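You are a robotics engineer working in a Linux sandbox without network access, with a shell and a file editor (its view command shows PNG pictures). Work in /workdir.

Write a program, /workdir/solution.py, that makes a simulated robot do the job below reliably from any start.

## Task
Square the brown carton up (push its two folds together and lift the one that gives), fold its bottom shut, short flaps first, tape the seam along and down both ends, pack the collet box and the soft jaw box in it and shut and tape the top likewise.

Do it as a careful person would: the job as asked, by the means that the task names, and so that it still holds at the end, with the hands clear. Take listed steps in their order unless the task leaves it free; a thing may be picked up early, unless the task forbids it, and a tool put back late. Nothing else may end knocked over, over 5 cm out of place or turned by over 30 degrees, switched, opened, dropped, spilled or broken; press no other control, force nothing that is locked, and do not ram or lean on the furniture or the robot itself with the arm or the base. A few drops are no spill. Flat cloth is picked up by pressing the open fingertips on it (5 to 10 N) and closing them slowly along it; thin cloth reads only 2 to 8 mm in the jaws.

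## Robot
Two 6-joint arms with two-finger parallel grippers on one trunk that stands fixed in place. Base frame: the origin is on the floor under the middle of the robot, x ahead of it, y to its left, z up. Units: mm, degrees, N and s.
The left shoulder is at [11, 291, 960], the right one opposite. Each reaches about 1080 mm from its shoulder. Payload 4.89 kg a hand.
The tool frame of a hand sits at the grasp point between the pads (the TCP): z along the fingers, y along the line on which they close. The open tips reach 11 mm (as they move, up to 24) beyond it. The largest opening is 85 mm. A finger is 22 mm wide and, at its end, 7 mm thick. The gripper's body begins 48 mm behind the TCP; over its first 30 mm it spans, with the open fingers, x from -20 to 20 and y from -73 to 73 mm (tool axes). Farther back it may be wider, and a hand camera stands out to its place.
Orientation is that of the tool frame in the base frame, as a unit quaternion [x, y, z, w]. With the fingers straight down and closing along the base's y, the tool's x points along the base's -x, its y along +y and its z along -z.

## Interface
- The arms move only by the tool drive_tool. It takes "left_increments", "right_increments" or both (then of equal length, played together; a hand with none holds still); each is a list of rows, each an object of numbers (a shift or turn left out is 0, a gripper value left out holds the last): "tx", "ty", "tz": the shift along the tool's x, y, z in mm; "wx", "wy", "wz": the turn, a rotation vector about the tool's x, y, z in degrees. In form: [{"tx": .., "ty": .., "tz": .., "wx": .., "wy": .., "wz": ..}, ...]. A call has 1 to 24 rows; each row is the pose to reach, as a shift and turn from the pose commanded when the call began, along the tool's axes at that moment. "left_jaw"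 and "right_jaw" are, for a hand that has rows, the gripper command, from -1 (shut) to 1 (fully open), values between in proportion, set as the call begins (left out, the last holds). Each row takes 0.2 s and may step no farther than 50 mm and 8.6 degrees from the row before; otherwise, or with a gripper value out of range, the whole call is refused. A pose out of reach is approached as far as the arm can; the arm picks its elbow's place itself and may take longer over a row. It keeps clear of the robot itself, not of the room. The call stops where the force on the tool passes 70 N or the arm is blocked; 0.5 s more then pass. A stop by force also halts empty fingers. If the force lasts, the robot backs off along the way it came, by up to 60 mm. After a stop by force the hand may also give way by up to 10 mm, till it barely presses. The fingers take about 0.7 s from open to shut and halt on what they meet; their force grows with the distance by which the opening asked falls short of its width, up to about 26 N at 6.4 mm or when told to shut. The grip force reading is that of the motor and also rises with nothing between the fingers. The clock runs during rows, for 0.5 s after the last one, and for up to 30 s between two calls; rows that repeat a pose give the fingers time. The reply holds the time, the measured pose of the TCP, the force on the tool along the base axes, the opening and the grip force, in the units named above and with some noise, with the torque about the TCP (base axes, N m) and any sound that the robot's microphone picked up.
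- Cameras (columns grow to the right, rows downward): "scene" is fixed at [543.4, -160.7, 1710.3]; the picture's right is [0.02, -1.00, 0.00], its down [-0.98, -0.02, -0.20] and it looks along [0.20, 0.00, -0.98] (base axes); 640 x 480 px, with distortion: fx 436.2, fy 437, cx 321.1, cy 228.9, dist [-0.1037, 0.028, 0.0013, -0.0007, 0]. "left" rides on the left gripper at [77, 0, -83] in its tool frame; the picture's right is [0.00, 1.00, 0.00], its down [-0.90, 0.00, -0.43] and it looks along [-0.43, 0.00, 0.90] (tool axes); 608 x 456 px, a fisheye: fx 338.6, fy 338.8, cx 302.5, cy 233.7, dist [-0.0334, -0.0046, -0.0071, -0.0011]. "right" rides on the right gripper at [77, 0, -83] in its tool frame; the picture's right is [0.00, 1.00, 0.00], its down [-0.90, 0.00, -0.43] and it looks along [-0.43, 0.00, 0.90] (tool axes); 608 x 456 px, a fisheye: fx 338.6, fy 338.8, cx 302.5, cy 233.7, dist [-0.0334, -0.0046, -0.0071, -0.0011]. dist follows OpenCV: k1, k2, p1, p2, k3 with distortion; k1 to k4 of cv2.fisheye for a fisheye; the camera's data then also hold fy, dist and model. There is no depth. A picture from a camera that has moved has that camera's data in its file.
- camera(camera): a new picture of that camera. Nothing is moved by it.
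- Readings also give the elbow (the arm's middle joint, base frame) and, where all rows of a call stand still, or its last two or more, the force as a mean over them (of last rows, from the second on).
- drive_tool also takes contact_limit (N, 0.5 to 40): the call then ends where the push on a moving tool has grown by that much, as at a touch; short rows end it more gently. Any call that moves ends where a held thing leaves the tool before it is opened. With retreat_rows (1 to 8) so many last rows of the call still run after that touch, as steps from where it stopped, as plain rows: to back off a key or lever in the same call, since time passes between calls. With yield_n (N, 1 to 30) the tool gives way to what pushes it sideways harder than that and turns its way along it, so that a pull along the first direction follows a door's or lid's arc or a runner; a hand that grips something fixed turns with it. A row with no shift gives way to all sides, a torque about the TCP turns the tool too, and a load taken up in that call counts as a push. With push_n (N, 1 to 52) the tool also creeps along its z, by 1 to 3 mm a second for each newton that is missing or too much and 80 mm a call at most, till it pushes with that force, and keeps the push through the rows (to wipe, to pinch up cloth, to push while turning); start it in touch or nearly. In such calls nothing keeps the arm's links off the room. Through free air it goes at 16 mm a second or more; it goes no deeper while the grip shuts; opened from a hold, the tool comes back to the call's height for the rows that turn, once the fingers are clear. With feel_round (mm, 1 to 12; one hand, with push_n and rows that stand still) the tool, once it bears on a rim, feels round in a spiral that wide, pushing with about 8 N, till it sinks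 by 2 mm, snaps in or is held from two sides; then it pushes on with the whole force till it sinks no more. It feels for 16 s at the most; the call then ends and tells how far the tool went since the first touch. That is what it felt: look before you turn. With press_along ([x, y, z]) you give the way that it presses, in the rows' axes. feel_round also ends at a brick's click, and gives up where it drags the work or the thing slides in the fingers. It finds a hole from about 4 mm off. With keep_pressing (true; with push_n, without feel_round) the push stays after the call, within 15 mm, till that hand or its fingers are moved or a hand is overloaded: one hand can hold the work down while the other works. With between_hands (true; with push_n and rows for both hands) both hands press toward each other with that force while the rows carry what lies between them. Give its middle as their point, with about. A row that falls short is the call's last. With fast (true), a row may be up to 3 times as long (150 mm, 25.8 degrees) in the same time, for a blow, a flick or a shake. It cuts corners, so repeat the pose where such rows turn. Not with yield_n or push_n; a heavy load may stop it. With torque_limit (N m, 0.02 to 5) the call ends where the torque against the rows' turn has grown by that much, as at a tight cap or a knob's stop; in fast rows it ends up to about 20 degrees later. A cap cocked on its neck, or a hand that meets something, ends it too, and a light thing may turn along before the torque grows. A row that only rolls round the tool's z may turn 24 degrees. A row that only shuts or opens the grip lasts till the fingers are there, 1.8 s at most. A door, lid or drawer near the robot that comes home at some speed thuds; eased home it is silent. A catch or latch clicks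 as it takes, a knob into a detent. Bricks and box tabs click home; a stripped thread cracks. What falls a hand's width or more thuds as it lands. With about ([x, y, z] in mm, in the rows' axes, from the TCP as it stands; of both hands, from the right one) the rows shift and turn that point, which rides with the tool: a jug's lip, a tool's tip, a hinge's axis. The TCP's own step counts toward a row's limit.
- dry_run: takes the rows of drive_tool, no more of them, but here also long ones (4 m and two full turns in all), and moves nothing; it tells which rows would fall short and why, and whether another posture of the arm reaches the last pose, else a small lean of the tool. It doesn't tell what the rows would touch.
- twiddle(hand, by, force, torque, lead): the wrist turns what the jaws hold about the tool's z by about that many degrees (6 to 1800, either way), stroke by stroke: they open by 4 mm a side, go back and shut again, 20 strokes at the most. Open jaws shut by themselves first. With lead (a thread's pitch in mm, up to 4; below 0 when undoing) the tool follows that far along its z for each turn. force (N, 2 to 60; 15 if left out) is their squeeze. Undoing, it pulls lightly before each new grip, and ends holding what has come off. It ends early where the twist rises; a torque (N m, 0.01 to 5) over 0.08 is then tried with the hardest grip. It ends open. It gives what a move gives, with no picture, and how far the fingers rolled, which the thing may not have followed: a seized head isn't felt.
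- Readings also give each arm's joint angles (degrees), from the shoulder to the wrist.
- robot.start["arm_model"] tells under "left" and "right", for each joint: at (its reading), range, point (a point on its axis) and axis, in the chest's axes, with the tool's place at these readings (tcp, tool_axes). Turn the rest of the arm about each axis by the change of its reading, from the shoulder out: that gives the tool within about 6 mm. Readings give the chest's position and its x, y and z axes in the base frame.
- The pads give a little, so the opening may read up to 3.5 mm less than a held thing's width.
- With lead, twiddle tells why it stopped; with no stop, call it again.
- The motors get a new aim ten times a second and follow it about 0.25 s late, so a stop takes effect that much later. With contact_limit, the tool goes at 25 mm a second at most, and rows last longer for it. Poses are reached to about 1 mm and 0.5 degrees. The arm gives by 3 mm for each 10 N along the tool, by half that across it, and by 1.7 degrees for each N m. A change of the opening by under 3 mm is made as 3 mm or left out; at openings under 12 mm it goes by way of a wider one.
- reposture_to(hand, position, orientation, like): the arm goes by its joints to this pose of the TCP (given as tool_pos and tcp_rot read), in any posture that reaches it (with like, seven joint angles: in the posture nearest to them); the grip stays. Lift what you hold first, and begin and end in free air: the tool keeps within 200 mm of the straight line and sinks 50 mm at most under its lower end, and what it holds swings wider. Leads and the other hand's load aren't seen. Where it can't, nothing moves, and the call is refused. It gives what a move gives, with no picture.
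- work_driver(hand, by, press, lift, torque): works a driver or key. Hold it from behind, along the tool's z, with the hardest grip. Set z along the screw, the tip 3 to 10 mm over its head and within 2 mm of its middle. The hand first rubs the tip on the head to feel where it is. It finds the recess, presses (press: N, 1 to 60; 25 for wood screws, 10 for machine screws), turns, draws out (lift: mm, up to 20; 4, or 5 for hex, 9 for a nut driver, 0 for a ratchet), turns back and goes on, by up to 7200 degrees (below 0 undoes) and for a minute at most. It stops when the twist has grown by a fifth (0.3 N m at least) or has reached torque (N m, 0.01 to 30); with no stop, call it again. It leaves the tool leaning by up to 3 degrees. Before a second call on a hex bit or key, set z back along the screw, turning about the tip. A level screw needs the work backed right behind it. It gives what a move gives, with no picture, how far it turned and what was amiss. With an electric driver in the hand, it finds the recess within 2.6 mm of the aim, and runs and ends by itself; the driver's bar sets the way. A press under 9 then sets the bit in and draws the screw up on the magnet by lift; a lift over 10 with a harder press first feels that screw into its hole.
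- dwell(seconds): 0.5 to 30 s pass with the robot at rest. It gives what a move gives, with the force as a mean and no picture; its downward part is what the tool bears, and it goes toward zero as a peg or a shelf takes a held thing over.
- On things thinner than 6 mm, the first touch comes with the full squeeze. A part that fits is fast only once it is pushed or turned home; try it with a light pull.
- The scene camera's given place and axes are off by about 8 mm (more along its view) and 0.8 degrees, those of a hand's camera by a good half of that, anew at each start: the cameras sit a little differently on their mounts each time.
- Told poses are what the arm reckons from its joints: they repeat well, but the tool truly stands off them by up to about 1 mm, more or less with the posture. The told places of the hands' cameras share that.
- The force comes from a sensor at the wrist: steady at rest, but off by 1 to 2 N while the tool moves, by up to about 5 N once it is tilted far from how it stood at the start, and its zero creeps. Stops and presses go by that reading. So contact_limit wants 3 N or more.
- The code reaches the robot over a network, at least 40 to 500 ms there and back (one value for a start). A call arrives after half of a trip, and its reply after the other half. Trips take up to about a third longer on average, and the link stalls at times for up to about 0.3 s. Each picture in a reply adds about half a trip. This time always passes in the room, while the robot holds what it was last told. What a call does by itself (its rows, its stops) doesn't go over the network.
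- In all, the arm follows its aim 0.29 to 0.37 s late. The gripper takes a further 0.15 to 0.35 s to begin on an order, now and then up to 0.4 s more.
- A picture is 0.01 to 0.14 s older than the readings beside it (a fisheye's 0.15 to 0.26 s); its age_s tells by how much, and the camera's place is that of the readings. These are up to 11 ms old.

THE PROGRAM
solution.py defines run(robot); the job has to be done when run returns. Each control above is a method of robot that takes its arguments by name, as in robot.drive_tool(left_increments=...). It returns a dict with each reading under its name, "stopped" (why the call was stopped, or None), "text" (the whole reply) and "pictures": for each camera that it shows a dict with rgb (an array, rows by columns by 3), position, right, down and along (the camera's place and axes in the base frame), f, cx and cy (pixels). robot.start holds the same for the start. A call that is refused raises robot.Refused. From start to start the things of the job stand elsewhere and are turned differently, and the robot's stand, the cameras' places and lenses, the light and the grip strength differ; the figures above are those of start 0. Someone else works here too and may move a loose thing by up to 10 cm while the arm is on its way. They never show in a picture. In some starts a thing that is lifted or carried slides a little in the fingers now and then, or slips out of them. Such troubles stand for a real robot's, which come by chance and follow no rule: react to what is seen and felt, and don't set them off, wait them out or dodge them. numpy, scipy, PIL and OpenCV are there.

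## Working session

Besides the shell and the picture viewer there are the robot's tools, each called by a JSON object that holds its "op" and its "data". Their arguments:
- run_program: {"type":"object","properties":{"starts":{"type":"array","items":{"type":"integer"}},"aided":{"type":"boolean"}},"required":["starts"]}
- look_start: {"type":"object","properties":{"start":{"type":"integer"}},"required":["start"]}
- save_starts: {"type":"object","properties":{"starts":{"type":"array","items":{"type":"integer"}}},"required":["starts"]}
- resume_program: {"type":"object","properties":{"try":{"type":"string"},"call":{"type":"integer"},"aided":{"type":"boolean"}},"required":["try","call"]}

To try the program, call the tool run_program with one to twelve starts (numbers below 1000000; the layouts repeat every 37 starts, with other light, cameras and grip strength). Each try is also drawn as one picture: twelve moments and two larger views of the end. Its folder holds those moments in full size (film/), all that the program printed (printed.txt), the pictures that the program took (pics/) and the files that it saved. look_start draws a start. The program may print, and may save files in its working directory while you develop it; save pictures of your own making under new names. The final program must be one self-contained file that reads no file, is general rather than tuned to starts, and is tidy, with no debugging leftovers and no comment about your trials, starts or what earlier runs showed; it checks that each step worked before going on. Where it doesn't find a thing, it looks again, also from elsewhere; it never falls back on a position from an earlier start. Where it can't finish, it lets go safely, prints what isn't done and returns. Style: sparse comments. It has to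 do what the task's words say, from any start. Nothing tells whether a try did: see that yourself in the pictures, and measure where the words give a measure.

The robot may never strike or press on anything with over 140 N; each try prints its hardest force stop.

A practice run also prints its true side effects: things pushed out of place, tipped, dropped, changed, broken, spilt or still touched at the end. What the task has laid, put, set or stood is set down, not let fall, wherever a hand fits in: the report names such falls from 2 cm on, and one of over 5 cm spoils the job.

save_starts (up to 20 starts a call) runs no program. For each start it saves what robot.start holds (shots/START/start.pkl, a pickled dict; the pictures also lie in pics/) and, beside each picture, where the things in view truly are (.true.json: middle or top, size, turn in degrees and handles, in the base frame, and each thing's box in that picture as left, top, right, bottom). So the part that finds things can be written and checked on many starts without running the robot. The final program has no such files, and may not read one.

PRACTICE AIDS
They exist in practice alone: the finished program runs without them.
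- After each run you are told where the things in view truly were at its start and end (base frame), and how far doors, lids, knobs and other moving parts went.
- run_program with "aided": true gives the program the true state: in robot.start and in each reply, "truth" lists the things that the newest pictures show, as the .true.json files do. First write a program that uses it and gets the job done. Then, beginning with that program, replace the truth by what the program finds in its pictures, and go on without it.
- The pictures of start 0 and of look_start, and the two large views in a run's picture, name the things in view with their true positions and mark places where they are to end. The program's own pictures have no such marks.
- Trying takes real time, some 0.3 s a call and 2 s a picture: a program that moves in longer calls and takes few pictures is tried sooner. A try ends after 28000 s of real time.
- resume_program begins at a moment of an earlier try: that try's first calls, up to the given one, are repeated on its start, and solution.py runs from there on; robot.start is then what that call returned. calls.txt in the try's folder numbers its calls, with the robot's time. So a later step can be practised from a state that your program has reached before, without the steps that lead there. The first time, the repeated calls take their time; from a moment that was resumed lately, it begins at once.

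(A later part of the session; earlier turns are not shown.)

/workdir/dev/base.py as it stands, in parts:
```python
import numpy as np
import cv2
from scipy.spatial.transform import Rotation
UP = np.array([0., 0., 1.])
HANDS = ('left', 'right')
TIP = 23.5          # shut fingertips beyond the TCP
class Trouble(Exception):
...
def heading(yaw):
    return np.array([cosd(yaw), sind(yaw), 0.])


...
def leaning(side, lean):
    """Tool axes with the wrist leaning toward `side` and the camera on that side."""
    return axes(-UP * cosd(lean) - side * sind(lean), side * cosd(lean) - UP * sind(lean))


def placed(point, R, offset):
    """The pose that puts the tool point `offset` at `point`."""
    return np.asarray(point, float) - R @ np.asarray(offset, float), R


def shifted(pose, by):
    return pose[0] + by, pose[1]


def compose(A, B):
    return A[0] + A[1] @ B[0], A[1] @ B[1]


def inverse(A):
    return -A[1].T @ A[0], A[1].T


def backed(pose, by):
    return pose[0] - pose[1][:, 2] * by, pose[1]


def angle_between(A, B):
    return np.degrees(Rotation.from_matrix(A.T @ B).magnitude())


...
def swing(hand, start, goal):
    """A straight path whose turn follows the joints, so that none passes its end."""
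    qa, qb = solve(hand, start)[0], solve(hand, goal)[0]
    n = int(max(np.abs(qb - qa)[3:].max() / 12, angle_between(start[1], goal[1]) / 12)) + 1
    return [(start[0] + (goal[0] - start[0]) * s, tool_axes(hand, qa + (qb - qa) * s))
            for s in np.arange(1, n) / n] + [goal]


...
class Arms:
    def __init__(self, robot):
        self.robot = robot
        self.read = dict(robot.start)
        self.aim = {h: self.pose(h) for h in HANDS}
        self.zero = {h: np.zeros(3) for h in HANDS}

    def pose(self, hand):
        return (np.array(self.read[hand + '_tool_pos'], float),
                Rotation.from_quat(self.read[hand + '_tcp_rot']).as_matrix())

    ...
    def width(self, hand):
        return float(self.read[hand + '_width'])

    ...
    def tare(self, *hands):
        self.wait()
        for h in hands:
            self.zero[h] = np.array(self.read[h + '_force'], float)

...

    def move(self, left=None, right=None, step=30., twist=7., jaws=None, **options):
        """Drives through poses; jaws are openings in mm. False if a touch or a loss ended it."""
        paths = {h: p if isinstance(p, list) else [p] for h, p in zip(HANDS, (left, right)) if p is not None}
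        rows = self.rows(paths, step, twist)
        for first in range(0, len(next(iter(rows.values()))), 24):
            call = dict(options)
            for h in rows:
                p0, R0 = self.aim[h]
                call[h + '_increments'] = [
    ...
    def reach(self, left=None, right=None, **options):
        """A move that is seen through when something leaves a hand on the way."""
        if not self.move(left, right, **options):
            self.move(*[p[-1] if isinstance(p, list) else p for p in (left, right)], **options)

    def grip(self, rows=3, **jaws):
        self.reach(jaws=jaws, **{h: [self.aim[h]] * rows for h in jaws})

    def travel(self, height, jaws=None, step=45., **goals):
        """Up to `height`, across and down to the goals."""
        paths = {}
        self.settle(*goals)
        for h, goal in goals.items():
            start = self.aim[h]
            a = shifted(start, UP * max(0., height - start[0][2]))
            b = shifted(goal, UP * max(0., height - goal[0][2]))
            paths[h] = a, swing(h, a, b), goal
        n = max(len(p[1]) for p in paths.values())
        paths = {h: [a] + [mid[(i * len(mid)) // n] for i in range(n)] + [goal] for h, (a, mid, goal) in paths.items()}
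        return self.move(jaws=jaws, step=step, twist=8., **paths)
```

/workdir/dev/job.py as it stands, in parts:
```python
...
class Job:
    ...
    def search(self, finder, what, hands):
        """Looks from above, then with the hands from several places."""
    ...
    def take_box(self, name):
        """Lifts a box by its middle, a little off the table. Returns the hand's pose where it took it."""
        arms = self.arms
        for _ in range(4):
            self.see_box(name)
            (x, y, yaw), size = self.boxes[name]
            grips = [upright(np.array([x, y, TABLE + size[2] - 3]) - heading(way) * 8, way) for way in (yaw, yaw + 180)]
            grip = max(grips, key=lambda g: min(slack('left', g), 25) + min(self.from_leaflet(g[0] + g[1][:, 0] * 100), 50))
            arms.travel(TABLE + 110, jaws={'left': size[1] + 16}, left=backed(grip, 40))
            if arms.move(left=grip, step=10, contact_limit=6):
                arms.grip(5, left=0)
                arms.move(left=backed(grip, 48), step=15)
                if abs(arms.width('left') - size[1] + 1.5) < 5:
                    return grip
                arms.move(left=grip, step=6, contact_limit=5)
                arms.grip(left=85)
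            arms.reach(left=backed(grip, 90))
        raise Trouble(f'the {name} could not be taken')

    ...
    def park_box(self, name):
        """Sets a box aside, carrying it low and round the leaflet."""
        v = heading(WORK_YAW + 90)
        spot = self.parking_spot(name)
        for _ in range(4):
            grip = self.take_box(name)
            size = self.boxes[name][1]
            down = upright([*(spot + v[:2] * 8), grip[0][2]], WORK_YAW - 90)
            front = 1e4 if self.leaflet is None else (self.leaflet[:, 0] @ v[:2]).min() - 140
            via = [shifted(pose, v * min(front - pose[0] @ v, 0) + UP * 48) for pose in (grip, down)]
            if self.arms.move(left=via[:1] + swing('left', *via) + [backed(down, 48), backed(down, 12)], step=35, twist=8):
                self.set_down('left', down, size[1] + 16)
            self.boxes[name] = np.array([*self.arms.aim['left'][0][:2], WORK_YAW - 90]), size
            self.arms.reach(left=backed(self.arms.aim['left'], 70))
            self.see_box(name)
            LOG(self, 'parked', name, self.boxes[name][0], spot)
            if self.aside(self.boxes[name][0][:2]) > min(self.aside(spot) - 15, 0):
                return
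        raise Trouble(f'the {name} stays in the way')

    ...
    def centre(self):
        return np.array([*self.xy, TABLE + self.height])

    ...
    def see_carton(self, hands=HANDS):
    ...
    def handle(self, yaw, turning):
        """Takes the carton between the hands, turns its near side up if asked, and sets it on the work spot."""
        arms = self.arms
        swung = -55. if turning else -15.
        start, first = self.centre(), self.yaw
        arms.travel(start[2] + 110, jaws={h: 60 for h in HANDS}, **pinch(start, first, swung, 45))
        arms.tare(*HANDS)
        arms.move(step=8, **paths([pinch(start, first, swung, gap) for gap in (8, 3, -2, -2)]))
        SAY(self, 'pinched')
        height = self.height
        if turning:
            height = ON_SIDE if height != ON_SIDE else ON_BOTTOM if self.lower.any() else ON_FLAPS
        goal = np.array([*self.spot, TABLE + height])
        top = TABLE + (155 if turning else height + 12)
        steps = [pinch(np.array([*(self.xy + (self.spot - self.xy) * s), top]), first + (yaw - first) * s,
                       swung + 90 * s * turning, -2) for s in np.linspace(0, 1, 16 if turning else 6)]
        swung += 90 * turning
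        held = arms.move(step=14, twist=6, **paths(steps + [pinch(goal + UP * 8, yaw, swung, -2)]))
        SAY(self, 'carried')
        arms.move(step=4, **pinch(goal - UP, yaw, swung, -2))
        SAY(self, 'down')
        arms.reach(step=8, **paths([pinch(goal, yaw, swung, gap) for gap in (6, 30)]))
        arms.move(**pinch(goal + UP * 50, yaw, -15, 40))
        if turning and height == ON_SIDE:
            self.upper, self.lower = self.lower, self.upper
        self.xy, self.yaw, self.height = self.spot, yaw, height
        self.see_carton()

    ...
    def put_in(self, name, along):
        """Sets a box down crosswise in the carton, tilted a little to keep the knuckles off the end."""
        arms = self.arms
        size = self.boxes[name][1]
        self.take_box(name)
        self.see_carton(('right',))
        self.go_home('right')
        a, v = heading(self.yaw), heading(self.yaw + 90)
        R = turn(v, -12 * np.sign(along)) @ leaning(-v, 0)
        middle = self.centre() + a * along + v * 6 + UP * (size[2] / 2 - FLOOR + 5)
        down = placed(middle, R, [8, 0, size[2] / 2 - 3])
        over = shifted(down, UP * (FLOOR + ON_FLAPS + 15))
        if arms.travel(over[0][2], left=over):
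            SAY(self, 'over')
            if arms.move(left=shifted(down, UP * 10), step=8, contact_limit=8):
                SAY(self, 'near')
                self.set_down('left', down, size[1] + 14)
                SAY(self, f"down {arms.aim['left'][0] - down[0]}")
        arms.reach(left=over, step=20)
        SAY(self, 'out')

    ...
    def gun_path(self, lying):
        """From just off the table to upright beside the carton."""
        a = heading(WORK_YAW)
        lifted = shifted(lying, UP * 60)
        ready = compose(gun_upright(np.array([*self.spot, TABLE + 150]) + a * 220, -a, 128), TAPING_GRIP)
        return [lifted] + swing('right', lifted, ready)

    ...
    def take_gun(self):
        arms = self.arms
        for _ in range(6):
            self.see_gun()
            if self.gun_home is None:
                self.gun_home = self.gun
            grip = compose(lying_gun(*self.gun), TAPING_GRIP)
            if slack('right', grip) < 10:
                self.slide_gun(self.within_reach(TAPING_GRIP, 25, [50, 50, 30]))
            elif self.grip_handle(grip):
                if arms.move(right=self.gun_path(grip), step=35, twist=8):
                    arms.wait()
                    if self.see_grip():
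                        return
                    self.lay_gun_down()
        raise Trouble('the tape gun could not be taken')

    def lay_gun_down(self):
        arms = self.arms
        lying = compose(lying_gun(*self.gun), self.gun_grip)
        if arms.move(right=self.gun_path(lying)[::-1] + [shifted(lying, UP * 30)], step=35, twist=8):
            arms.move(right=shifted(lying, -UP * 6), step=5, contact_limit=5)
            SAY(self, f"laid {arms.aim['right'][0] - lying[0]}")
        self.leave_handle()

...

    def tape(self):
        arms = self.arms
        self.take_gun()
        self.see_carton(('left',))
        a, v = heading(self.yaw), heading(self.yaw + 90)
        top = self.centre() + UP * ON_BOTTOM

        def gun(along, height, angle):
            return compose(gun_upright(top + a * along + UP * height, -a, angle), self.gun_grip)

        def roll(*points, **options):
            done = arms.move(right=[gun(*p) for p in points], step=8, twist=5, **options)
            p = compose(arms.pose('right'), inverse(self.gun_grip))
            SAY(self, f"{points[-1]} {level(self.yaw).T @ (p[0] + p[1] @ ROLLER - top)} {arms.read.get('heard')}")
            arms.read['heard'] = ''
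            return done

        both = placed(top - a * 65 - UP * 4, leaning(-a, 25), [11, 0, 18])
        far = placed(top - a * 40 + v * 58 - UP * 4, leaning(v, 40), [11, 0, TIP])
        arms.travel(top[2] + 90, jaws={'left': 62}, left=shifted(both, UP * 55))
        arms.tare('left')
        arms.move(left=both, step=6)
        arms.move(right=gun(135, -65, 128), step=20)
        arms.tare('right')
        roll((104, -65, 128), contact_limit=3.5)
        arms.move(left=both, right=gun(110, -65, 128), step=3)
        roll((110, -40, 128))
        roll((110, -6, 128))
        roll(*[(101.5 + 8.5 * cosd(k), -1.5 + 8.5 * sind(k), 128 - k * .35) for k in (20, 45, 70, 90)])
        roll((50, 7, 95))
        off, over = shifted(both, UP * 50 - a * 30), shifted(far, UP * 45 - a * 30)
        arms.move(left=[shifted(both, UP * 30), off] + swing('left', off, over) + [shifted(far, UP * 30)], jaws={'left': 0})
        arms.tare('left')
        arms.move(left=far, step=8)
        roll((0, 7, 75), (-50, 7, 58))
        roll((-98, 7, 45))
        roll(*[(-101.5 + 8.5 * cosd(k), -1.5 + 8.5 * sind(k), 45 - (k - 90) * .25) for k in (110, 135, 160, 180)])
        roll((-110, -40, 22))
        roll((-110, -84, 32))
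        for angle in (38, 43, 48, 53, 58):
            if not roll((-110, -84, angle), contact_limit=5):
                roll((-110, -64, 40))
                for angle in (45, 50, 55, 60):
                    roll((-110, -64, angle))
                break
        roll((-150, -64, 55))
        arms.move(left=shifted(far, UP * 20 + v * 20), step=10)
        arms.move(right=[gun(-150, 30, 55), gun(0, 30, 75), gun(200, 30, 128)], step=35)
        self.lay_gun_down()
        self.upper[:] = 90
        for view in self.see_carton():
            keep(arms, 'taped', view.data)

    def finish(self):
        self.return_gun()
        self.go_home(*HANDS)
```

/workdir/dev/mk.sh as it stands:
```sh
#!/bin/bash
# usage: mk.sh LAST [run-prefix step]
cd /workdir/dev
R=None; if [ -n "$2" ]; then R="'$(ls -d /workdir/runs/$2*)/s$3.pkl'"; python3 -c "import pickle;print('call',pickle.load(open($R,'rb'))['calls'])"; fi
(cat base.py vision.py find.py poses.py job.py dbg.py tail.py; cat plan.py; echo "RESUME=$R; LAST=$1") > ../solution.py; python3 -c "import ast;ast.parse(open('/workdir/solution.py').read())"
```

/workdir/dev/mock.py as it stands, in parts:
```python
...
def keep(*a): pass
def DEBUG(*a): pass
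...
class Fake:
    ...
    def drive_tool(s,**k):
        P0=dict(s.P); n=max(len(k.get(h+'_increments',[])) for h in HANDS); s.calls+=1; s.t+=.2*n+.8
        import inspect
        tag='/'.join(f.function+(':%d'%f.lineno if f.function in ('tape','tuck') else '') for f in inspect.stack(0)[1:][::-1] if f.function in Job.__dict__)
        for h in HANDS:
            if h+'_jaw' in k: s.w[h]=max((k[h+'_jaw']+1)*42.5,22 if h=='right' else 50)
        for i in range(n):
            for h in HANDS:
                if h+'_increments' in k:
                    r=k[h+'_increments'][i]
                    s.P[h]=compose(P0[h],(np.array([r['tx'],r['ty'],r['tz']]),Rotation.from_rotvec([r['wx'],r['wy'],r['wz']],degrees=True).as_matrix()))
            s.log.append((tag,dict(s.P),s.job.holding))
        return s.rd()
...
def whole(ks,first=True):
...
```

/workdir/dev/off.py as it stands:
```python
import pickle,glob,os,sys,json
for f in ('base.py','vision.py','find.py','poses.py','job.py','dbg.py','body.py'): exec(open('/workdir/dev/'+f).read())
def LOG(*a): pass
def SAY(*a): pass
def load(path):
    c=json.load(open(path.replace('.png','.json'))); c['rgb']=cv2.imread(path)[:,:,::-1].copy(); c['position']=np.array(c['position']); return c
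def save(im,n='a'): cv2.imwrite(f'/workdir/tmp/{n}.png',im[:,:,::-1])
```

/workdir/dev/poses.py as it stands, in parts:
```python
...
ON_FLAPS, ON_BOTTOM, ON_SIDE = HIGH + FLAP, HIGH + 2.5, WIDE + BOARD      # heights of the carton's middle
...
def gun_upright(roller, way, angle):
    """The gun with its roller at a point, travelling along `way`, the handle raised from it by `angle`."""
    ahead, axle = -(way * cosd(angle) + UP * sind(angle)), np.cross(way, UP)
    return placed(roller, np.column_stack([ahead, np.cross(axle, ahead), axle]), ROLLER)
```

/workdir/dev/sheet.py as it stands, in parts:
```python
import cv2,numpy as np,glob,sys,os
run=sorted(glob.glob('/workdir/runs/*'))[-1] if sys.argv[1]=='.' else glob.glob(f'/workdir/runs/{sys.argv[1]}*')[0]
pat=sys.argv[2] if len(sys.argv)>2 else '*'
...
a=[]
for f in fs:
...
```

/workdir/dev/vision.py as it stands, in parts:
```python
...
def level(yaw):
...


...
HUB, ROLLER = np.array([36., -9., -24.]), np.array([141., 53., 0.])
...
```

```bash
cd /workdir; tail -50 runs/030_start21/calls.txt | cut -c1-200; cat dev/ex.py
```

```text
175 380.6 s drive_tool
176 381.7 s dwell
177 381.8 s camera
178 384.1 s drive_tool
179 385.2 s dwell
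180 388.0 s drive_tool
181 389.7 s drive_tool
182 390.8 s dwell
183 392.9 s drive_tool
184 394.9 s drive_tool
185 396.4 s drive_tool
186 398.2 s drive_tool
187 402.3 s drive_tool
188 404.7 s drive_tool
189 405.9 s drive_tool
190 407.0 s dwell
191 410.1 s drive_tool
192 415.6 s drive_tool
193 417.3 s drive_tool
194 420.2 s drive_tool
195 423.8 s drive_tool
196 425.5 s drive_tool
197 427.1 s drive_tool
198 428.6 s drive_tool
199 430.0 s drive_tool
200 431.4 s drive_tool
201 432.8 s drive_tool
202 434.1 s drive_tool
203 436.3 s drive_tool
204 437.8 s drive_tool
205 443.1 s drive_tool
206 448.6 s drive_tool
207 450.7 s drive_tool
208 453.1 s drive_tool
209 455.2 s drive_tool
210 456.7 s drive_tool
211 462.4 s drive_tool
212 468.0 s drive_tool
213 469.1 s drive_tool
214 470.2 s dwell
215 470.3 s camera
216 470.5 s camera
217 474.4 s drive_tool
218 475.5 s dwell
219 475.6 s camera
220 475.8 s camera
221 478.9 s drive_tool
222 480.0 s dwell
223 480.1 s camera
224 480.3 s camera
def pinch(hand,C,a,e,gap=0,g=50):
    s=1 if hand=='right' else -1
    R=axes(-s*a*cosd(g)-e*sind(g),s*a*sind(g)-e*cosd(g))
    return placed(C+s*a*(100+gap),R,[-11,0,19])
def both(C,yaw,e,gap):
    a=heading(yaw); v=np.cross(UP,a)
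    return {h:pinch(h,C,a,UP*cosd(e)+v*sind(e),gap) for h in HANDS}
def paths(L): return {h:[p[h] for p in L] for h in HANDS}
def on_flap(hinge,out,phi,R,r=52.,gap=0.):
    along=UP*cosd(phi)-out*sind(phi); n=out*cosd(phi)+UP*sind(phi)
    reach=11*abs(R[:,0]@n)+7*abs(R[:,1]@n)
    return placed(hinge+along*r+n*(1.75+reach+gap),R,[0,0,TIP])
ROLLER=np.array([141.,53.,0.])
def grip_in_gun(beta,x=-50):
    ex,ey,n=np.eye(3)
    return np.array([x,18.,2.]),axes(n*cosd(beta)+ex*sind(beta),ex)
def gun_lying(c,yaw):
    ex=heading(yaw); return np.array(c,float),np.column_stack([ex,np.cross(ex,UP),-UP])
def compose(A,B): return A[0]+A[1]@B[0],A[1]@B[1]
def gun_at(roller,t,alpha):
    ex=-(t*cosd(alpha)+UP*sind(alpha)); n=np.cross(t,UP)
    return placed(roller,np.column_stack([ex,np.cross(n,ex),n]),ROLLER)
def sayg(b,tag,a):
    M=np.array([a,np.cross(UP,a),UP]); T=truth(b); g=T.get('red tape gun',{})
    print(tag,'t',b.read['clock'],'FL',M@b.force('left'),'FR',M@b.force('right'),'w',b.width('right'),angles(b)[-60:],[k for k in T if 'tape' in k and 'gun' not in k])
def inverse(A): return -A[1].T@A[0],A[1].T
def true_grip(b):
    g=truth(b)['red tape gun']; P=b.pose('right'); c=np.array(g['centre']); h=np.array(g['handles'][0])
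    ey=P[1][:,1]; d=c-h; ex=unit(d-ey*(d@ey))
    Gw=(c,np.column_stack([ex,ey,np.cross(ex,ey)]))
    return compose(inverse(Gw),P)
def fetch_true(b,beta=25,x=-43):
    for k in range(3):
        b.picture('scene'); g=truth(b)['red tape gun']
        G=grip_in_gun(beta,x); P=compose(gun_lying(g['centre'],g['yaw']),G)
        b.travel(1000,jaws={'right':60},right=(P[0]-P[1][:,2]*70,P[1]))
        b.move(right=P,step=20); b.grip(6,right=0)
        b.move(right=shifted(P,UP*30),step=15); b.picture('scene'); print('lift',truth(b)['red tape gun'],b.width('right'),b.read['right_gripper_force'],b.read['right_wrist_torque'])
        b.move(right=shifted(P,UP*200),step=30); b.picture('scene'); print('lift',truth(b)['red tape gun']['tilt'],b.width('right'))
        if b.width('right')>15: return
def looking(eye,at,right):
    d=unit(np.asarray(at,float)-eye); r=unit(right-d*(right@d)); dn=np.cross(d,r)
    M=np.column_stack([[0,1,0],[-.903,0,-.43],[-.43,0,.903]]); M[:,1]=unit(M[:,1]); M[:,2]=unit(M[:,2])
    return placed(eye,np.column_stack([r,dn,d])@M.T,[77,0,-83])
```

```bash
cd /workdir; tail -32 runs/021_start17/solution.py; echo; tail -25 runs/020_start17/solution.py; cat runs/020_start17/printed.txt | cut -c1-200; tail -22 runs/023_start17/solution.py
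```

```text
        if b.width('right')>15: return
def run(robot):
    b=Arms(robot)
    C=np.array([670.5,14,914.]); a=heading(-76); v=np.cross(UP,a)
    b.picture('scene'); G=true_grip(b); print(G[0],np.degrees(np.arcsin(G[1][0,2])))
    def gun(s,h,al): return compose(gun_at(C+a*s+UP*h,-a,al),G)
    def rol(): 
        p=compose(b.pose('right'),inverse(G)); q=p[0]+p[1]@ROLLER-C; return np.array([q@a,q@v,q[2]])
    def go(L,tag,**k): b.move(right=[gun(*p) for p in L],step=8,twist=5,**k); sayg(b,tag,a); print('   ',rol())
    b.move(left=shifted(b.aim['left'],-UP*3),step=3)
    b.tare('right')
    go([(111,-14,140),(111,-4,135)],'wall')
    go([(101+9*cosd(k),-1+9*sind(k),135-k*.4) for k in (30,60,90)],'corner')
    go([(70,7,85),(40,7,80)],'top')
    b.picture('scene')
    far=lambda h: placed(C+v*52+UP*h,leaning(v,25),[11,0,TIP])
    b.move(left=shifted(b.aim['left'],UP*60),step=15); sayg(b,'off',a)
    print(slack('left',far(0)))
    b.move(left=swing('left',b.aim['left'],shifted(far(50),-a*50)),jaws={'left':0}); b.tare('left')
    b.move(left=shifted(far(-10),-a*50),step=6,contact_limit=8); sayg(b,'far',a); print(b.point('left',[11,0,TIP]))
    b.picture('scene')
    go([(0,7,75),(-50,7,65)],'top')
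    go([(-100,7,55)],'top')
    b.picture('scene')
    go([(-101+9*cosd(k),-1+9*sind(k),55-(k-90)*.28) for k in (120,150,180)],'corner')
    go([(-110,-30,25),(-110,-55,25)],'down')
    b.picture('scene')
    for al in (35,45,55):
        go([(-110,-55,al)],al)
    go([(-116,-55,65)],65)
    go([(-150,-55,65)],'away')
    b.picture('scene'); b.picture('left')

        b.move(right=P,step=20); b.grip(6,right=0)
        b.move(right=shifted(P,UP*30),step=15); b.picture('scene'); print('lift',truth(b)['red tape gun'],b.width('right'),b.read['right_gripper_force'],b.read['right_wrist_torque'])
        b.move(right=shifted(P,UP*200),step=30); b.picture('scene'); print('lift',truth(b)['red tape gun']['tilt'],b.width('right'))
        if b.width('right')>15: return
def run(robot):
    b=Arms(robot)
    C=np.array([670,13,914.]); a=heading(-76); v=np.cross(UP,a)
    b.move(left=shifted(b.aim['left'],-UP*5),step=3)
    fetch_true(b)
    G=true_grip(b); print(G[0],np.degrees(np.arcsin(G[1][0,2])))
    def gun(s,h,al): return compose(gun_at(C+a*s+UP*h,-a,al),G)
    def rol(): 
        p=compose(b.pose('right'),inverse(G)); q=p[0]+p[1]@ROLLER-C; return np.array([q@a,q@v,q[2]])
    Q=gun(140,-55,140)
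    b.move(right=swing('right',b.aim['right'],shifted(Q,UP*100+a*60))+[Q],step=30)
    b.tare('right'); b.picture('scene'); G=true_grip(b); print(G[0],np.degrees(np.arcsin(G[1][0,2])))
    b.move(right=gun(130,-55,140),step=10)
    b.move(right=gun(105,-55,140),step=5,contact_limit=5); sayg(b,'touch',a); r=rol(); print(r)
    s=r[0]-3
    b.move(right=gun(s,-55,140),step=5); sayg(b,'press',a); print(rol())
    for h in (-40,-25,-10):
        b.move(right=gun(s,h,140),step=5); sayg(b,h,a); print(rol())
    b.picture('scene')
    b.move(right=gun(s+25,-10,140),step=5); sayg(b,'away',a); print(rol())
    b.picture('scene'); b.picture('right')
lift {'name': 'red tape gun', 'centre': [1007.0, -283.0, 798.0], 'size': [307.0, 125.0, 58.0], 'yaw': 60.0, 'tilt': 0, 'foot_top_z': [768.0, 828.0], 'handles': [[975.0, -372.0, 798.0]]} 22.0 32.7 [-0.
lift 0 22.0
[-45.6  17.5   1.6] 25.420258239338715
[-44.6  17.6   1.5] 25.003951628261515
  MSG t 180.8 stopped in row 5 (right hand) the force on the tool changed by as much as was asked; the commanded pose now lies on the row's line, as far along as the tool got
touch t 180.8 FL [-2.4 -0.1  6.1] FR [ 1.9 -0.1  0.2] w 22.0 bbf=88 fbf=88 lbf=90 lw=89 rbf=90 c=[601, -3, 861] y=-76 t=90 []
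[114.2  -0.1 -55.7]
press t 181.8 FL [-2.6 -0.1  6.5] FR [5.7 0.1 0.4] w 22.0 bbf=88 fbf=88 lbf=90 lw=89 rbf=90 c=[601, -3, 861] y=-76 t=90 []
[114.1   0.5 -56.9]
-40 t 183.1 FL [-2.3  0.2  5.8] FR [ 4.1  0.1 -0.2] w 22.0 bbf=88 fbf=88 lbf=90 lw=89 rbf=90 c=[601, -3, 861] y=-76 t=90 []
[114.    0.6 -42.4]
  MSG t 184.4 heard rip
-25 t 184.4 FL [-2.2  0.2  6.4] FR [ 4.   0.7 -0.1] w 22.0 bbf=87 fbf=88 lbf=90 lw=89 rbf=90 c=[601, -3, 861] y=-76 t=90 []
[114.1   0.2 -26.9]
-10 t 185.8 FL [-2.3  0.4  6.1] FR [ 4.2 -0.  -0.8] w 22.0 bbf=87 fbf=88 lbf=90 lw=89 rbf=90 c=[601, -3, 861] y=-76 t=90 []
[114.    0.3 -12.7]
away t 187.7 FL [-2.   0.2  6.5] FR [ 0.5 -0.4  0. ] w 22.0 bbf=87 fbf=88 lbf=90 lw=89 rbf=90 c=[601, -3, 861] y=-76 t=90 []
[136.4  -0.5  -9.6]
def run(robot):
    b=Arms(robot)
    C=np.array([671,15,914.]); a=heading(-76); v=np.cross(UP,a)
    b.picture('scene'); G=true_grip(b); print(G[0],np.degrees(np.arcsin(G[1][0,2])))
    def gun(s,h,al): return compose(gun_at(C+a*s+UP*h,-a,al),G)
    def rol(): 
        p=compose(b.pose('right'),inverse(G)); q=p[0]+p[1]@ROLLER-C; return np.array([q@a,q@v,q[2]])
    def go(L,tag,**k):
        if not b.move(right=[gun(*p) for p in L],step=8,twist=5,**k): raise Trouble
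        print(tag,b.read['clock'],np.array([a,v,UP])@b.force('right'),rol(),truth(b)['carton']['centre'],truth(b)['carton']['tilt'])
    b.move(left=[shifted(b.aim['left'],UP*150),(np.array([700,480,1100.]),b.aim['left'][1])],step=30)
    try:
        go([(-50,8,55),(-95,8,50)],'top')
        go([(-101+11*cosd(k),-1+11*sind(k),50-(k-90)*.25) for k in (120,150,180)],'corner')
        go([(-111,-30,25)],'down')
        go([(-109,-55,25)],'down')
        b.picture('scene'); b.picture('right')
        for al in (33,41,49,57,65):
            go([(-109,-55,al)],al)
        go([(-150,-55,55)],'away')
    except Trouble: pass
    b.picture('scene'); b.picture('right')
```

```bash
cd /workdir; ls runs/030_start21/pics runs/021_start17/pics runs/023_start17/pics runs/024_start17/pics | grep png; python3 - <<'E'
import cv2,numpy as np,glob
a=[cv2.imread(f'/workdir/runs/030_start21/film/{n}.png') for n in ('09_417s','10_443s')]
print(a[0].shape)
c=[cv2.resize(i[0:240,80:400],None,fx=2,fy=2,interpolation=cv2.INTER_CUBIC) for i in a]
b=[cv2.resize(cv2.imread(f),(640,480)) for f in sorted(glob.glob('/workdir/runs/024_start17/pics/*.png'))[-2:]]
cv2.imwrite('/workdir/tmp/a.png',np.vstack([np.hstack(c),np.hstack(b)]))
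E
```

```text
149_right.png
150_scene.png
157_scene.png
162_scene.png
165_scene.png
168_scene.png
174_scene.png
175_left.png
171_left.png
172_scene.png
179_scene.png
180_right.png
187_scene.png
188_right.png
191_right.png
192_scene.png
208_left.png
209_right.png
187_right.png
190_right.png
203_right.png
212_right.png
215_left.png
257_left.png
258_right.png
261_left.png
262_right.png
265_left.png
266_right.png
(400, 640, 3)
```

View /workdir/tmp/a.png

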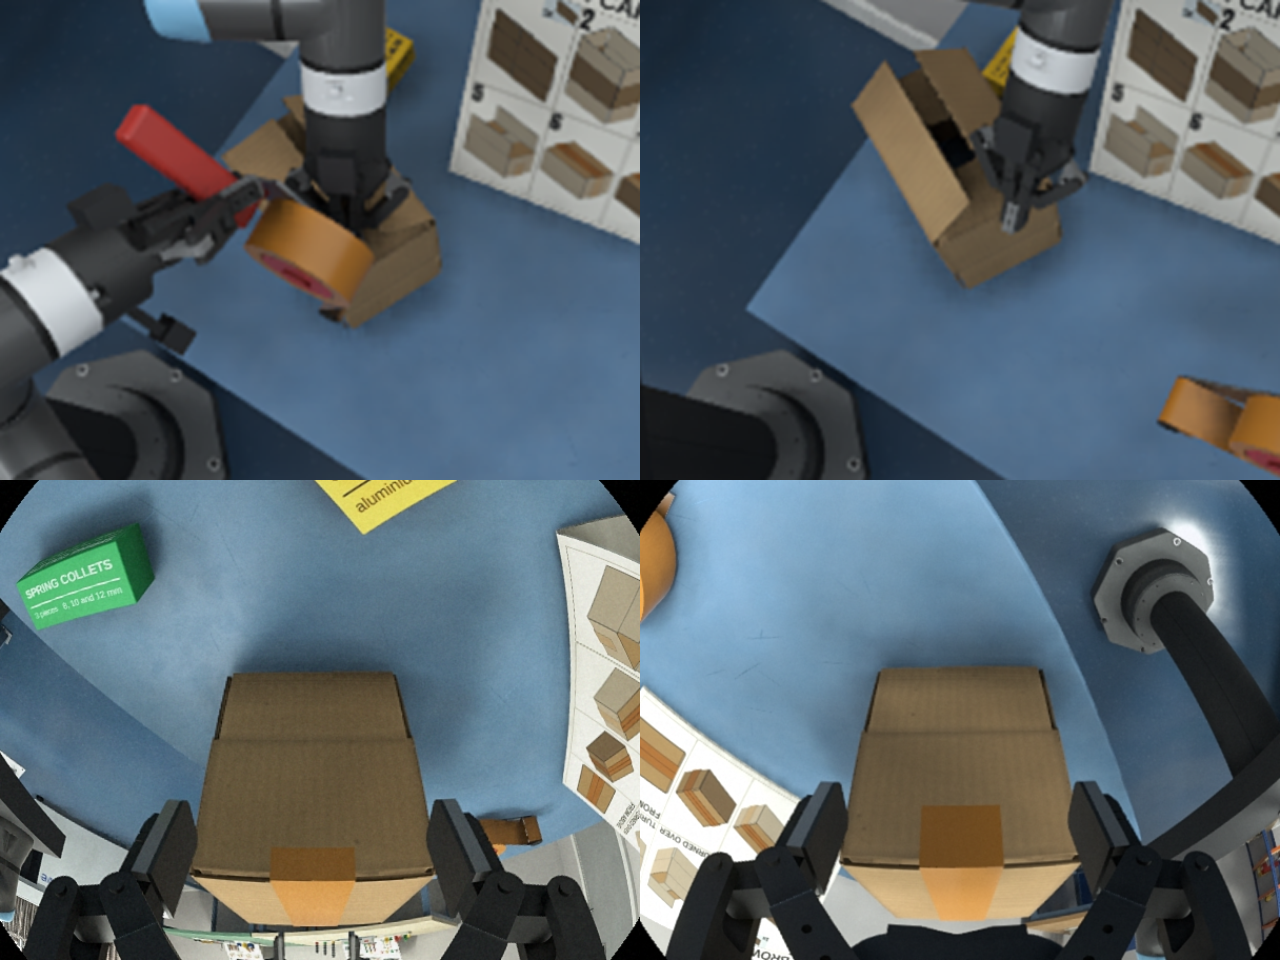

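```bash
cd /workdir; python3 dev/sheet.py 030 '*' 3 -6:
```

```text
/workdir/runs/030_start21 6
```

View /workdir/tmp/a.png

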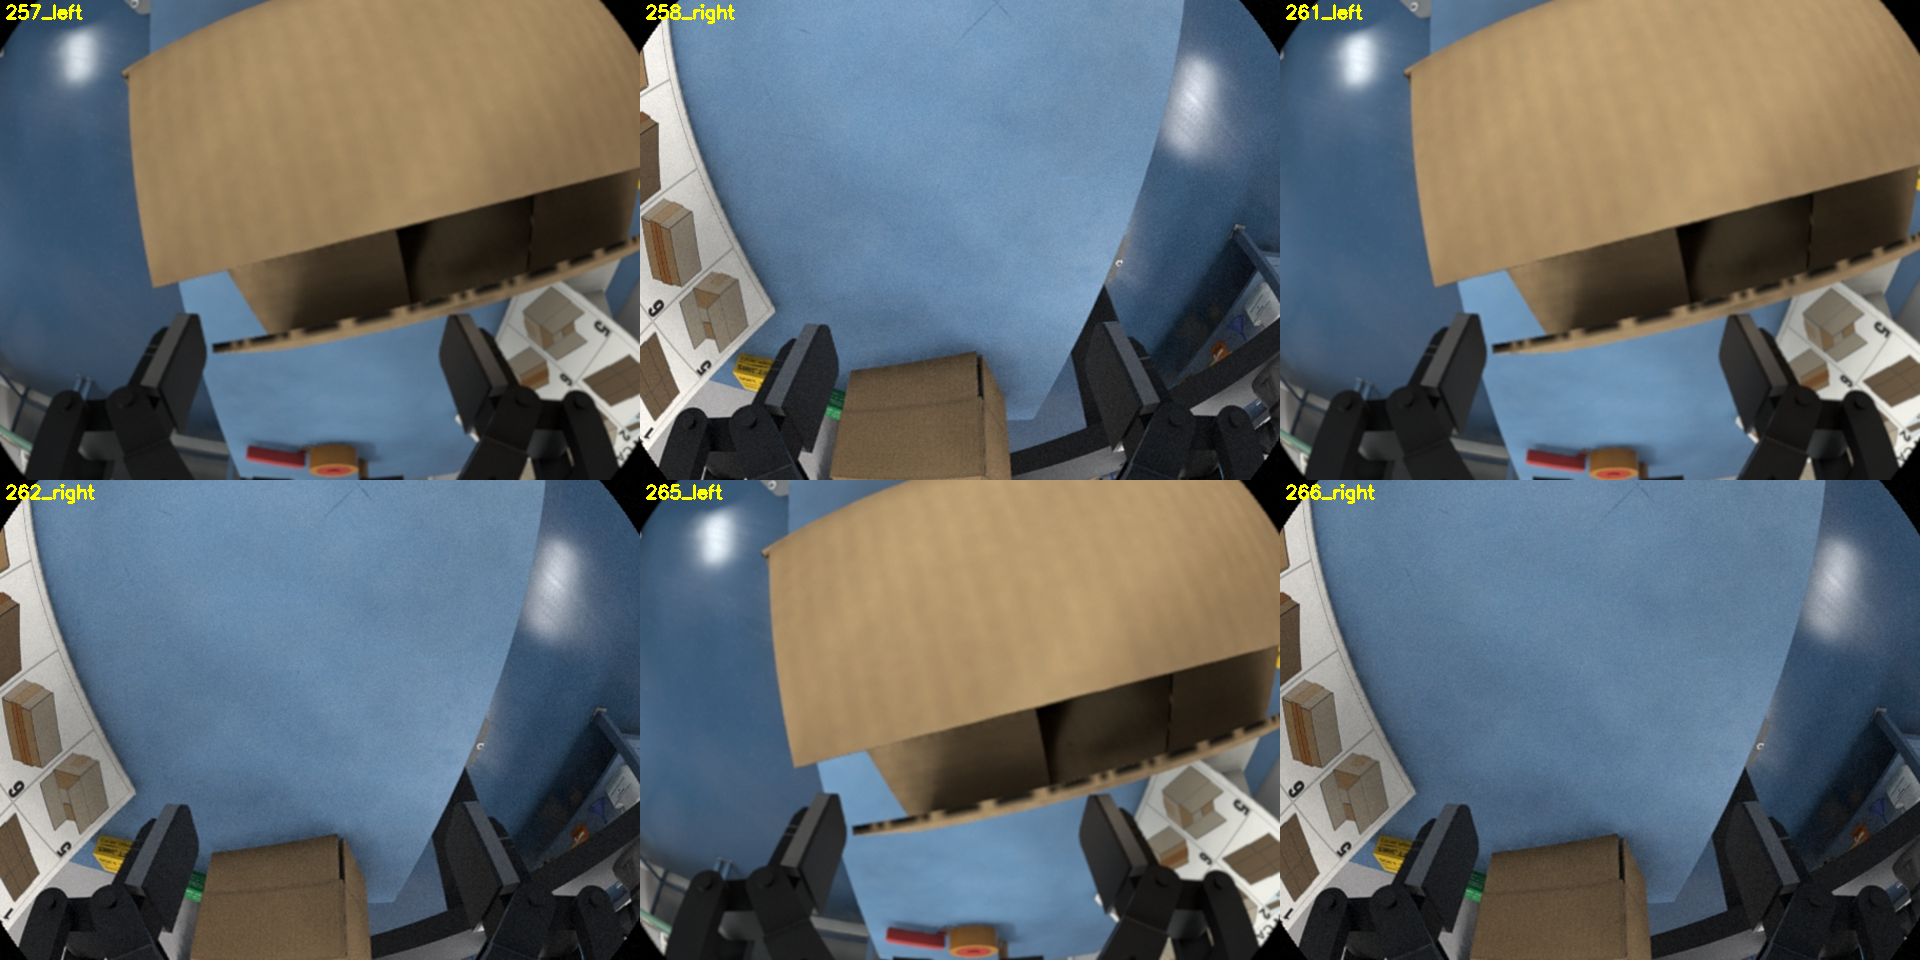

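```bash
cd /workdir/dev
python3 - <<'E'
s=open('base.py').read()
old=s[s.index("    def move(self, left=None"):s.index("    def grip(self")]
new='''    def move(self, left=None, right=None, step=30., twist=7., jaws=None, carrying=False, **options):
        """Drives through poses; jaws are openings in mm. False if a touch, or the loss of what is carried, ended it."""
        paths = {h: p if isinstance(p, list) else [p] for h, p in zip(HANDS, (left, right)) if p is not None}
        rows = self.rows(paths, step, twist)
        while any(rows.values()):
            call = dict(options)
            for h in rows:
                p0, R0 = self.aim[h]
                call[h + '_increments'] = [
                    dict(zip(('tx', 'ty', 'tz', 'wx', 'wy', 'wz'), map(float, [
                        *(R0.T @ (p - p0)), *Rotation.from_matrix(R0.T @ R).as_rotvec(degrees=True)])))
                    for p, R in rows[h][:24]]
                if jaws and h in jaws:
                    call[h + '_jaw'] = float(np.clip(jaws[h] / 42.5 - 1, -1, 1))
            reply = self.robot.drive_tool(**call)
            self.read.update(reply)
            self.heard += ' ' + (reply.get('heard') or '')
            DEBUG(self, reply)
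            if reply['stopped']:
                self.settle(*HANDS)
                lost = 'left the tool' in reply['stopped']
                if 'as much as was asked' in reply['stopped'] or lost and carrying:
                    return False
                if not lost:
                    raise Trouble('a move was stopped')
                done = max(int(re.search(r'row (\\d+)', reply['stopped']).group(1)) - 1, 0)
                rows = self.rows({h: rows[h][done:] for h in rows}, step, twist)
                continue
            for h in rows:
                self.aim[h], rows[h] = rows[h][:24][-1], rows[h][24:]
                if any(key.startswith(h + ' hand') for key in reply):
                    miss = np.linalg.norm(self.pose(h)[0] - self.aim[h][0]) + angle_between(self.pose(h)[1], self.aim[h][1])
                    if miss > 10:
                        self.settle(h)
                        raise Trouble(f'the {h} arm fell short')
        return True

    def settle(self, *hands):
        self.aim.update({h: self.pose(h) for h in hands})

'''
s=s.replace(old,new).replace("import numpy as np\n","import re\n\nimport numpy as np\n",1)
s=s.replace("self.reach(jaws=jaws,","self.move(jaws=jaws,")
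s=s.replace("        self.zero = {h: np.zeros(3) for h in HANDS}\n","        self.zero = {h: np.zeros(3) for h in HANDS}\n        self.heard = ''\n")
s=s.replace("def travel(self, height, jaws=None, step=45., **goals):","def travel(self, height, jaws=None, carrying=False, **goals):")
s=s.replace("return self.move(jaws=jaws, step=step, twist=8., **paths)","return self.move(jaws=jaws, step=45., twist=8., carrying=carrying, **paths)")
open('base.py','w').write(s)
s=open('job.py').read()
s=s.replace("arms.reach(","arms.move(")
s=s.replace("backed(down, 12)], step=35, twist=8)","backed(down, 12)], step=35, twist=8, carrying=True)")
s=s.replace("held = arms.move(step=14, twist=6, ","held = arms.move(step=14, twist=6, carrying=True, ")
s=s.replace("arms.travel(over[0][2], left=over)","arms.travel(over[0][2], left=over, carrying=True)")
s=s.replace("shifted(down, UP * 10), step=8, contact_limit=8)","shifted(down, UP * 10), step=8, contact_limit=8, carrying=True)")
s=s.replace("arms.move(right=self.gun_path(grip), step=35, twist=8)","arms.move(right=self.gun_path(grip), step=35, twist=8, carrying=True)")
s=s.replace("[shifted(lying, UP * 30)], step=35, twist=8)","[shifted(lying, UP * 30)], step=35, twist=8, carrying=True)")
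old=s[s.index("    def tape(self):"):s.index("    def finish(self):")]
new='''    def tape(self):
        self.take_gun()
        self.see_carton(('left',))
        self.run_tape()
        self.lay_gun_down()
        self.upper[:] = 90
        for view in self.see_carton():
            keep(self.arms, 'taped', view.data)

    def run_tape(self):
        arms = self.arms
        a, v = heading(self.yaw), heading(self.yaw + 90)
        top = self.centre() + UP * ON_BOTTOM

        def gun(along, height, angle):
            return compose(gun_upright(top + a * along + UP * height, -a, angle), self.gun_grip)

        def roller():
            return level(self.yaw).T @ (compose(compose(arms.pose('right'), inverse(self.gun_grip)), (ROLLER, np.eye(3)))[0] - top)

        def roll(*points, **options):
            arms.heard = ''
            done = arms.move(right=[gun(*p) for p in points], step=8, twist=5, **options)
            SAY(self, f"{np.array(points[-1])} {roller()} w{arms.width('right')} {arms.heard}")
            return done

        both = placed(top - a * 65 - UP * 4, leaning(-a, 25), [11, 0, 18])
        far = placed(top - a * 40 + v * 58 - UP * 5, leaning(v, 40), [11, 0, TIP])
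        arms.travel(top[2] + 90, jaws={'left': 62}, left=shifted(both, UP * 55))
        arms.tare('left')
        arms.move(left=both, step=6)
        arms.move(right=gun(135, -70, 135), step=20)
        arms.tare('right')
        roll((104, -70, 135), contact_limit=4)
        top = top + a * (roller()[0] - 114)
        arms.move(left=both, right=gun(110.5, -70, 135), step=3)
        for h in (-55, -40, -25, -10):
            roll((110.5, h, 135))
        roll((111.5, -3, 110), (110.5, 4, 90), (107, 8, 75), (101, 9, 68))
        roll((80, 8, 66))
        roll((45, 8, 66))
        off, over = shifted(both, UP * 50 - a * 30), shifted(far, UP * 45 - a * 30)
        arms.move(left=[shifted(both, UP * 30), off] + swing('left', off, over) + [shifted(far, UP * 30)], jaws={'left': 0})
        arms.tare('left')
        arms.move(left=far, right=gun(45, 8, 66), step=8)
        roll((0, 8, 62), (-50, 8, 55))
        roll((-98, 8, 45))
        roll((-104, 7.5, 38), (-108.5, 4, 30), (-110.5, -2, 22))
        for h in (-20, -35, -50, -68):
            roll((-110.5, h, 22))
        roll((-110.5, -84, 28))
        for angle in (35, 42, 47):
            roll((-110.5, -84, angle))
        roll((-110.5, -68, 42))
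        for angle in (48, 52, 56, 60):
            roll((-110.5, -68, angle))
        roll((-150, -64, 55))
        arms.move(left=shifted(far, UP * 20 + v * 20), step=10)
        arms.move(right=[gun(-150, 30, 55), gun(0, 30, 75), gun(200, 30, 128)], step=35)

'''
s=s.replace(old,new)
open('job.py','w').write(s)
t=open('mock.py').read().replace("('tape','tuck')","('run_tape','tuck')"); open('mock.py','w').write(t)
E
python3 -c "
exec(open('mock.py').read()); whole((21,5,36))"; ./mk.sh 6 029 5
```

```text
344 812
square {'z': (2, 21, 33)}
fold_bottom/shut/bend_flaps {'gap': (43, 21, (34, 34))}
fold_bottom/shut/fold_long_flaps/bend_flaps {'gap': (4, 21, (34, 34))}
tape/run_tape:574 {'z': (1, 21, 85)}
tape/run_tape:576 {'z': (1, 21, 85)}
tape/run_tape:578 {'z': (1, 21, 85)}
tape/run_tape:580 {'z': (9, 36, 85)}
tape/run_tape:582 {'gap': (43, 21, (34, 35))}
tape/run_tape:583 {'gap': (28, 36, (31, 35)), 'gun': (18, 21, (6, 34))}
tape/run_tape:585 {'gap': (10, 21, (34, 35)), 'gun': (16, 36, (3, 34))}
tape/run_tape:590 {'gap': (23, 36, (11, 28))}
tape/run_tape:592 {'gap': (27, 36, (11, 28))}
tape/run_tape:601 {'gap': (40, 36, (13, 30))}
tape/lay_gun_down {'z': (-13, 36, 80)}
pack/splay/bend_flaps {'gap': (31, 36, (36, 36))}
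pack/splay/see_carton/end_views {'gap': (39, 36, (36, 36))}
fold_top/shut/tuck:371 {'gap': (36, 36, (37, 35))}
fold_top/shut/fold_long_flaps/bend_flaps {'gap': (4, 21, (34, 34))}
call 152
```

```bash
cd /workdir/dev; cat body.py
```

```text
def balls(hand, pose):
    """Spheres (x, y, z, radius) that cover the arm from the elbow on."""
    P = solve(hand, pose)[2]
    p, R = pose
    ahead = lambda a, b, by: b + unit(b - a) * by
    links = [(P[2], P[3], 45, 8), (P[0], P[1], 58, 7), (ahead(P[2], P[1], 15), P[2], 60, 4), (ahead(P[4], P[3], 20), P[3], 45, 2), (P[3], P[4], 42, 3),
             (ahead(P[5], P[4], 20), P[5], 45, 4), (ahead(P[6], P[5], 20), p - R[:, 2] * 115, 45, 5)]
    out = [np.column_stack([np.linspace(a, b, n), np.full(n, r)]) for a, b, r, n in links]
    hand_balls = np.array([[77, 0, -88, 22], [-50, 0, -100, 25], [0, 40, -55, 24], [0, -40, -55, 24], [0, 0, -20, 22]])
    return np.vstack(out + [np.column_stack([p + hand_balls[:, :3] @ R.T, hand_balls[:, 3]])])
def gap(A, B):
    D = np.linalg.norm(A[:, None, :3] - B[None, :, :3], axis=2) - A[:, None, 3] - B[None, :, 3]
    return D.min(), np.unravel_index(D.argmin(), D.shape)
GUN_BALLS = np.array([[-140, 18, 0, 20], [-110, 18, 0, 20], [-80, 18, 0, 20], [-45, 18, 0, 20]] + [[35 + 30 * cosd(k), -10 + 30 * sind(k), 0, 36] for k in range(0, 360, 60)] + [[100, 30, 0, 32]], float)
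def gun_balls(Gw): return np.column_stack([Gw[0] + GUN_BALLS[:, :3] @ Gw[1].T, GUN_BALLS[:, 3]])
```

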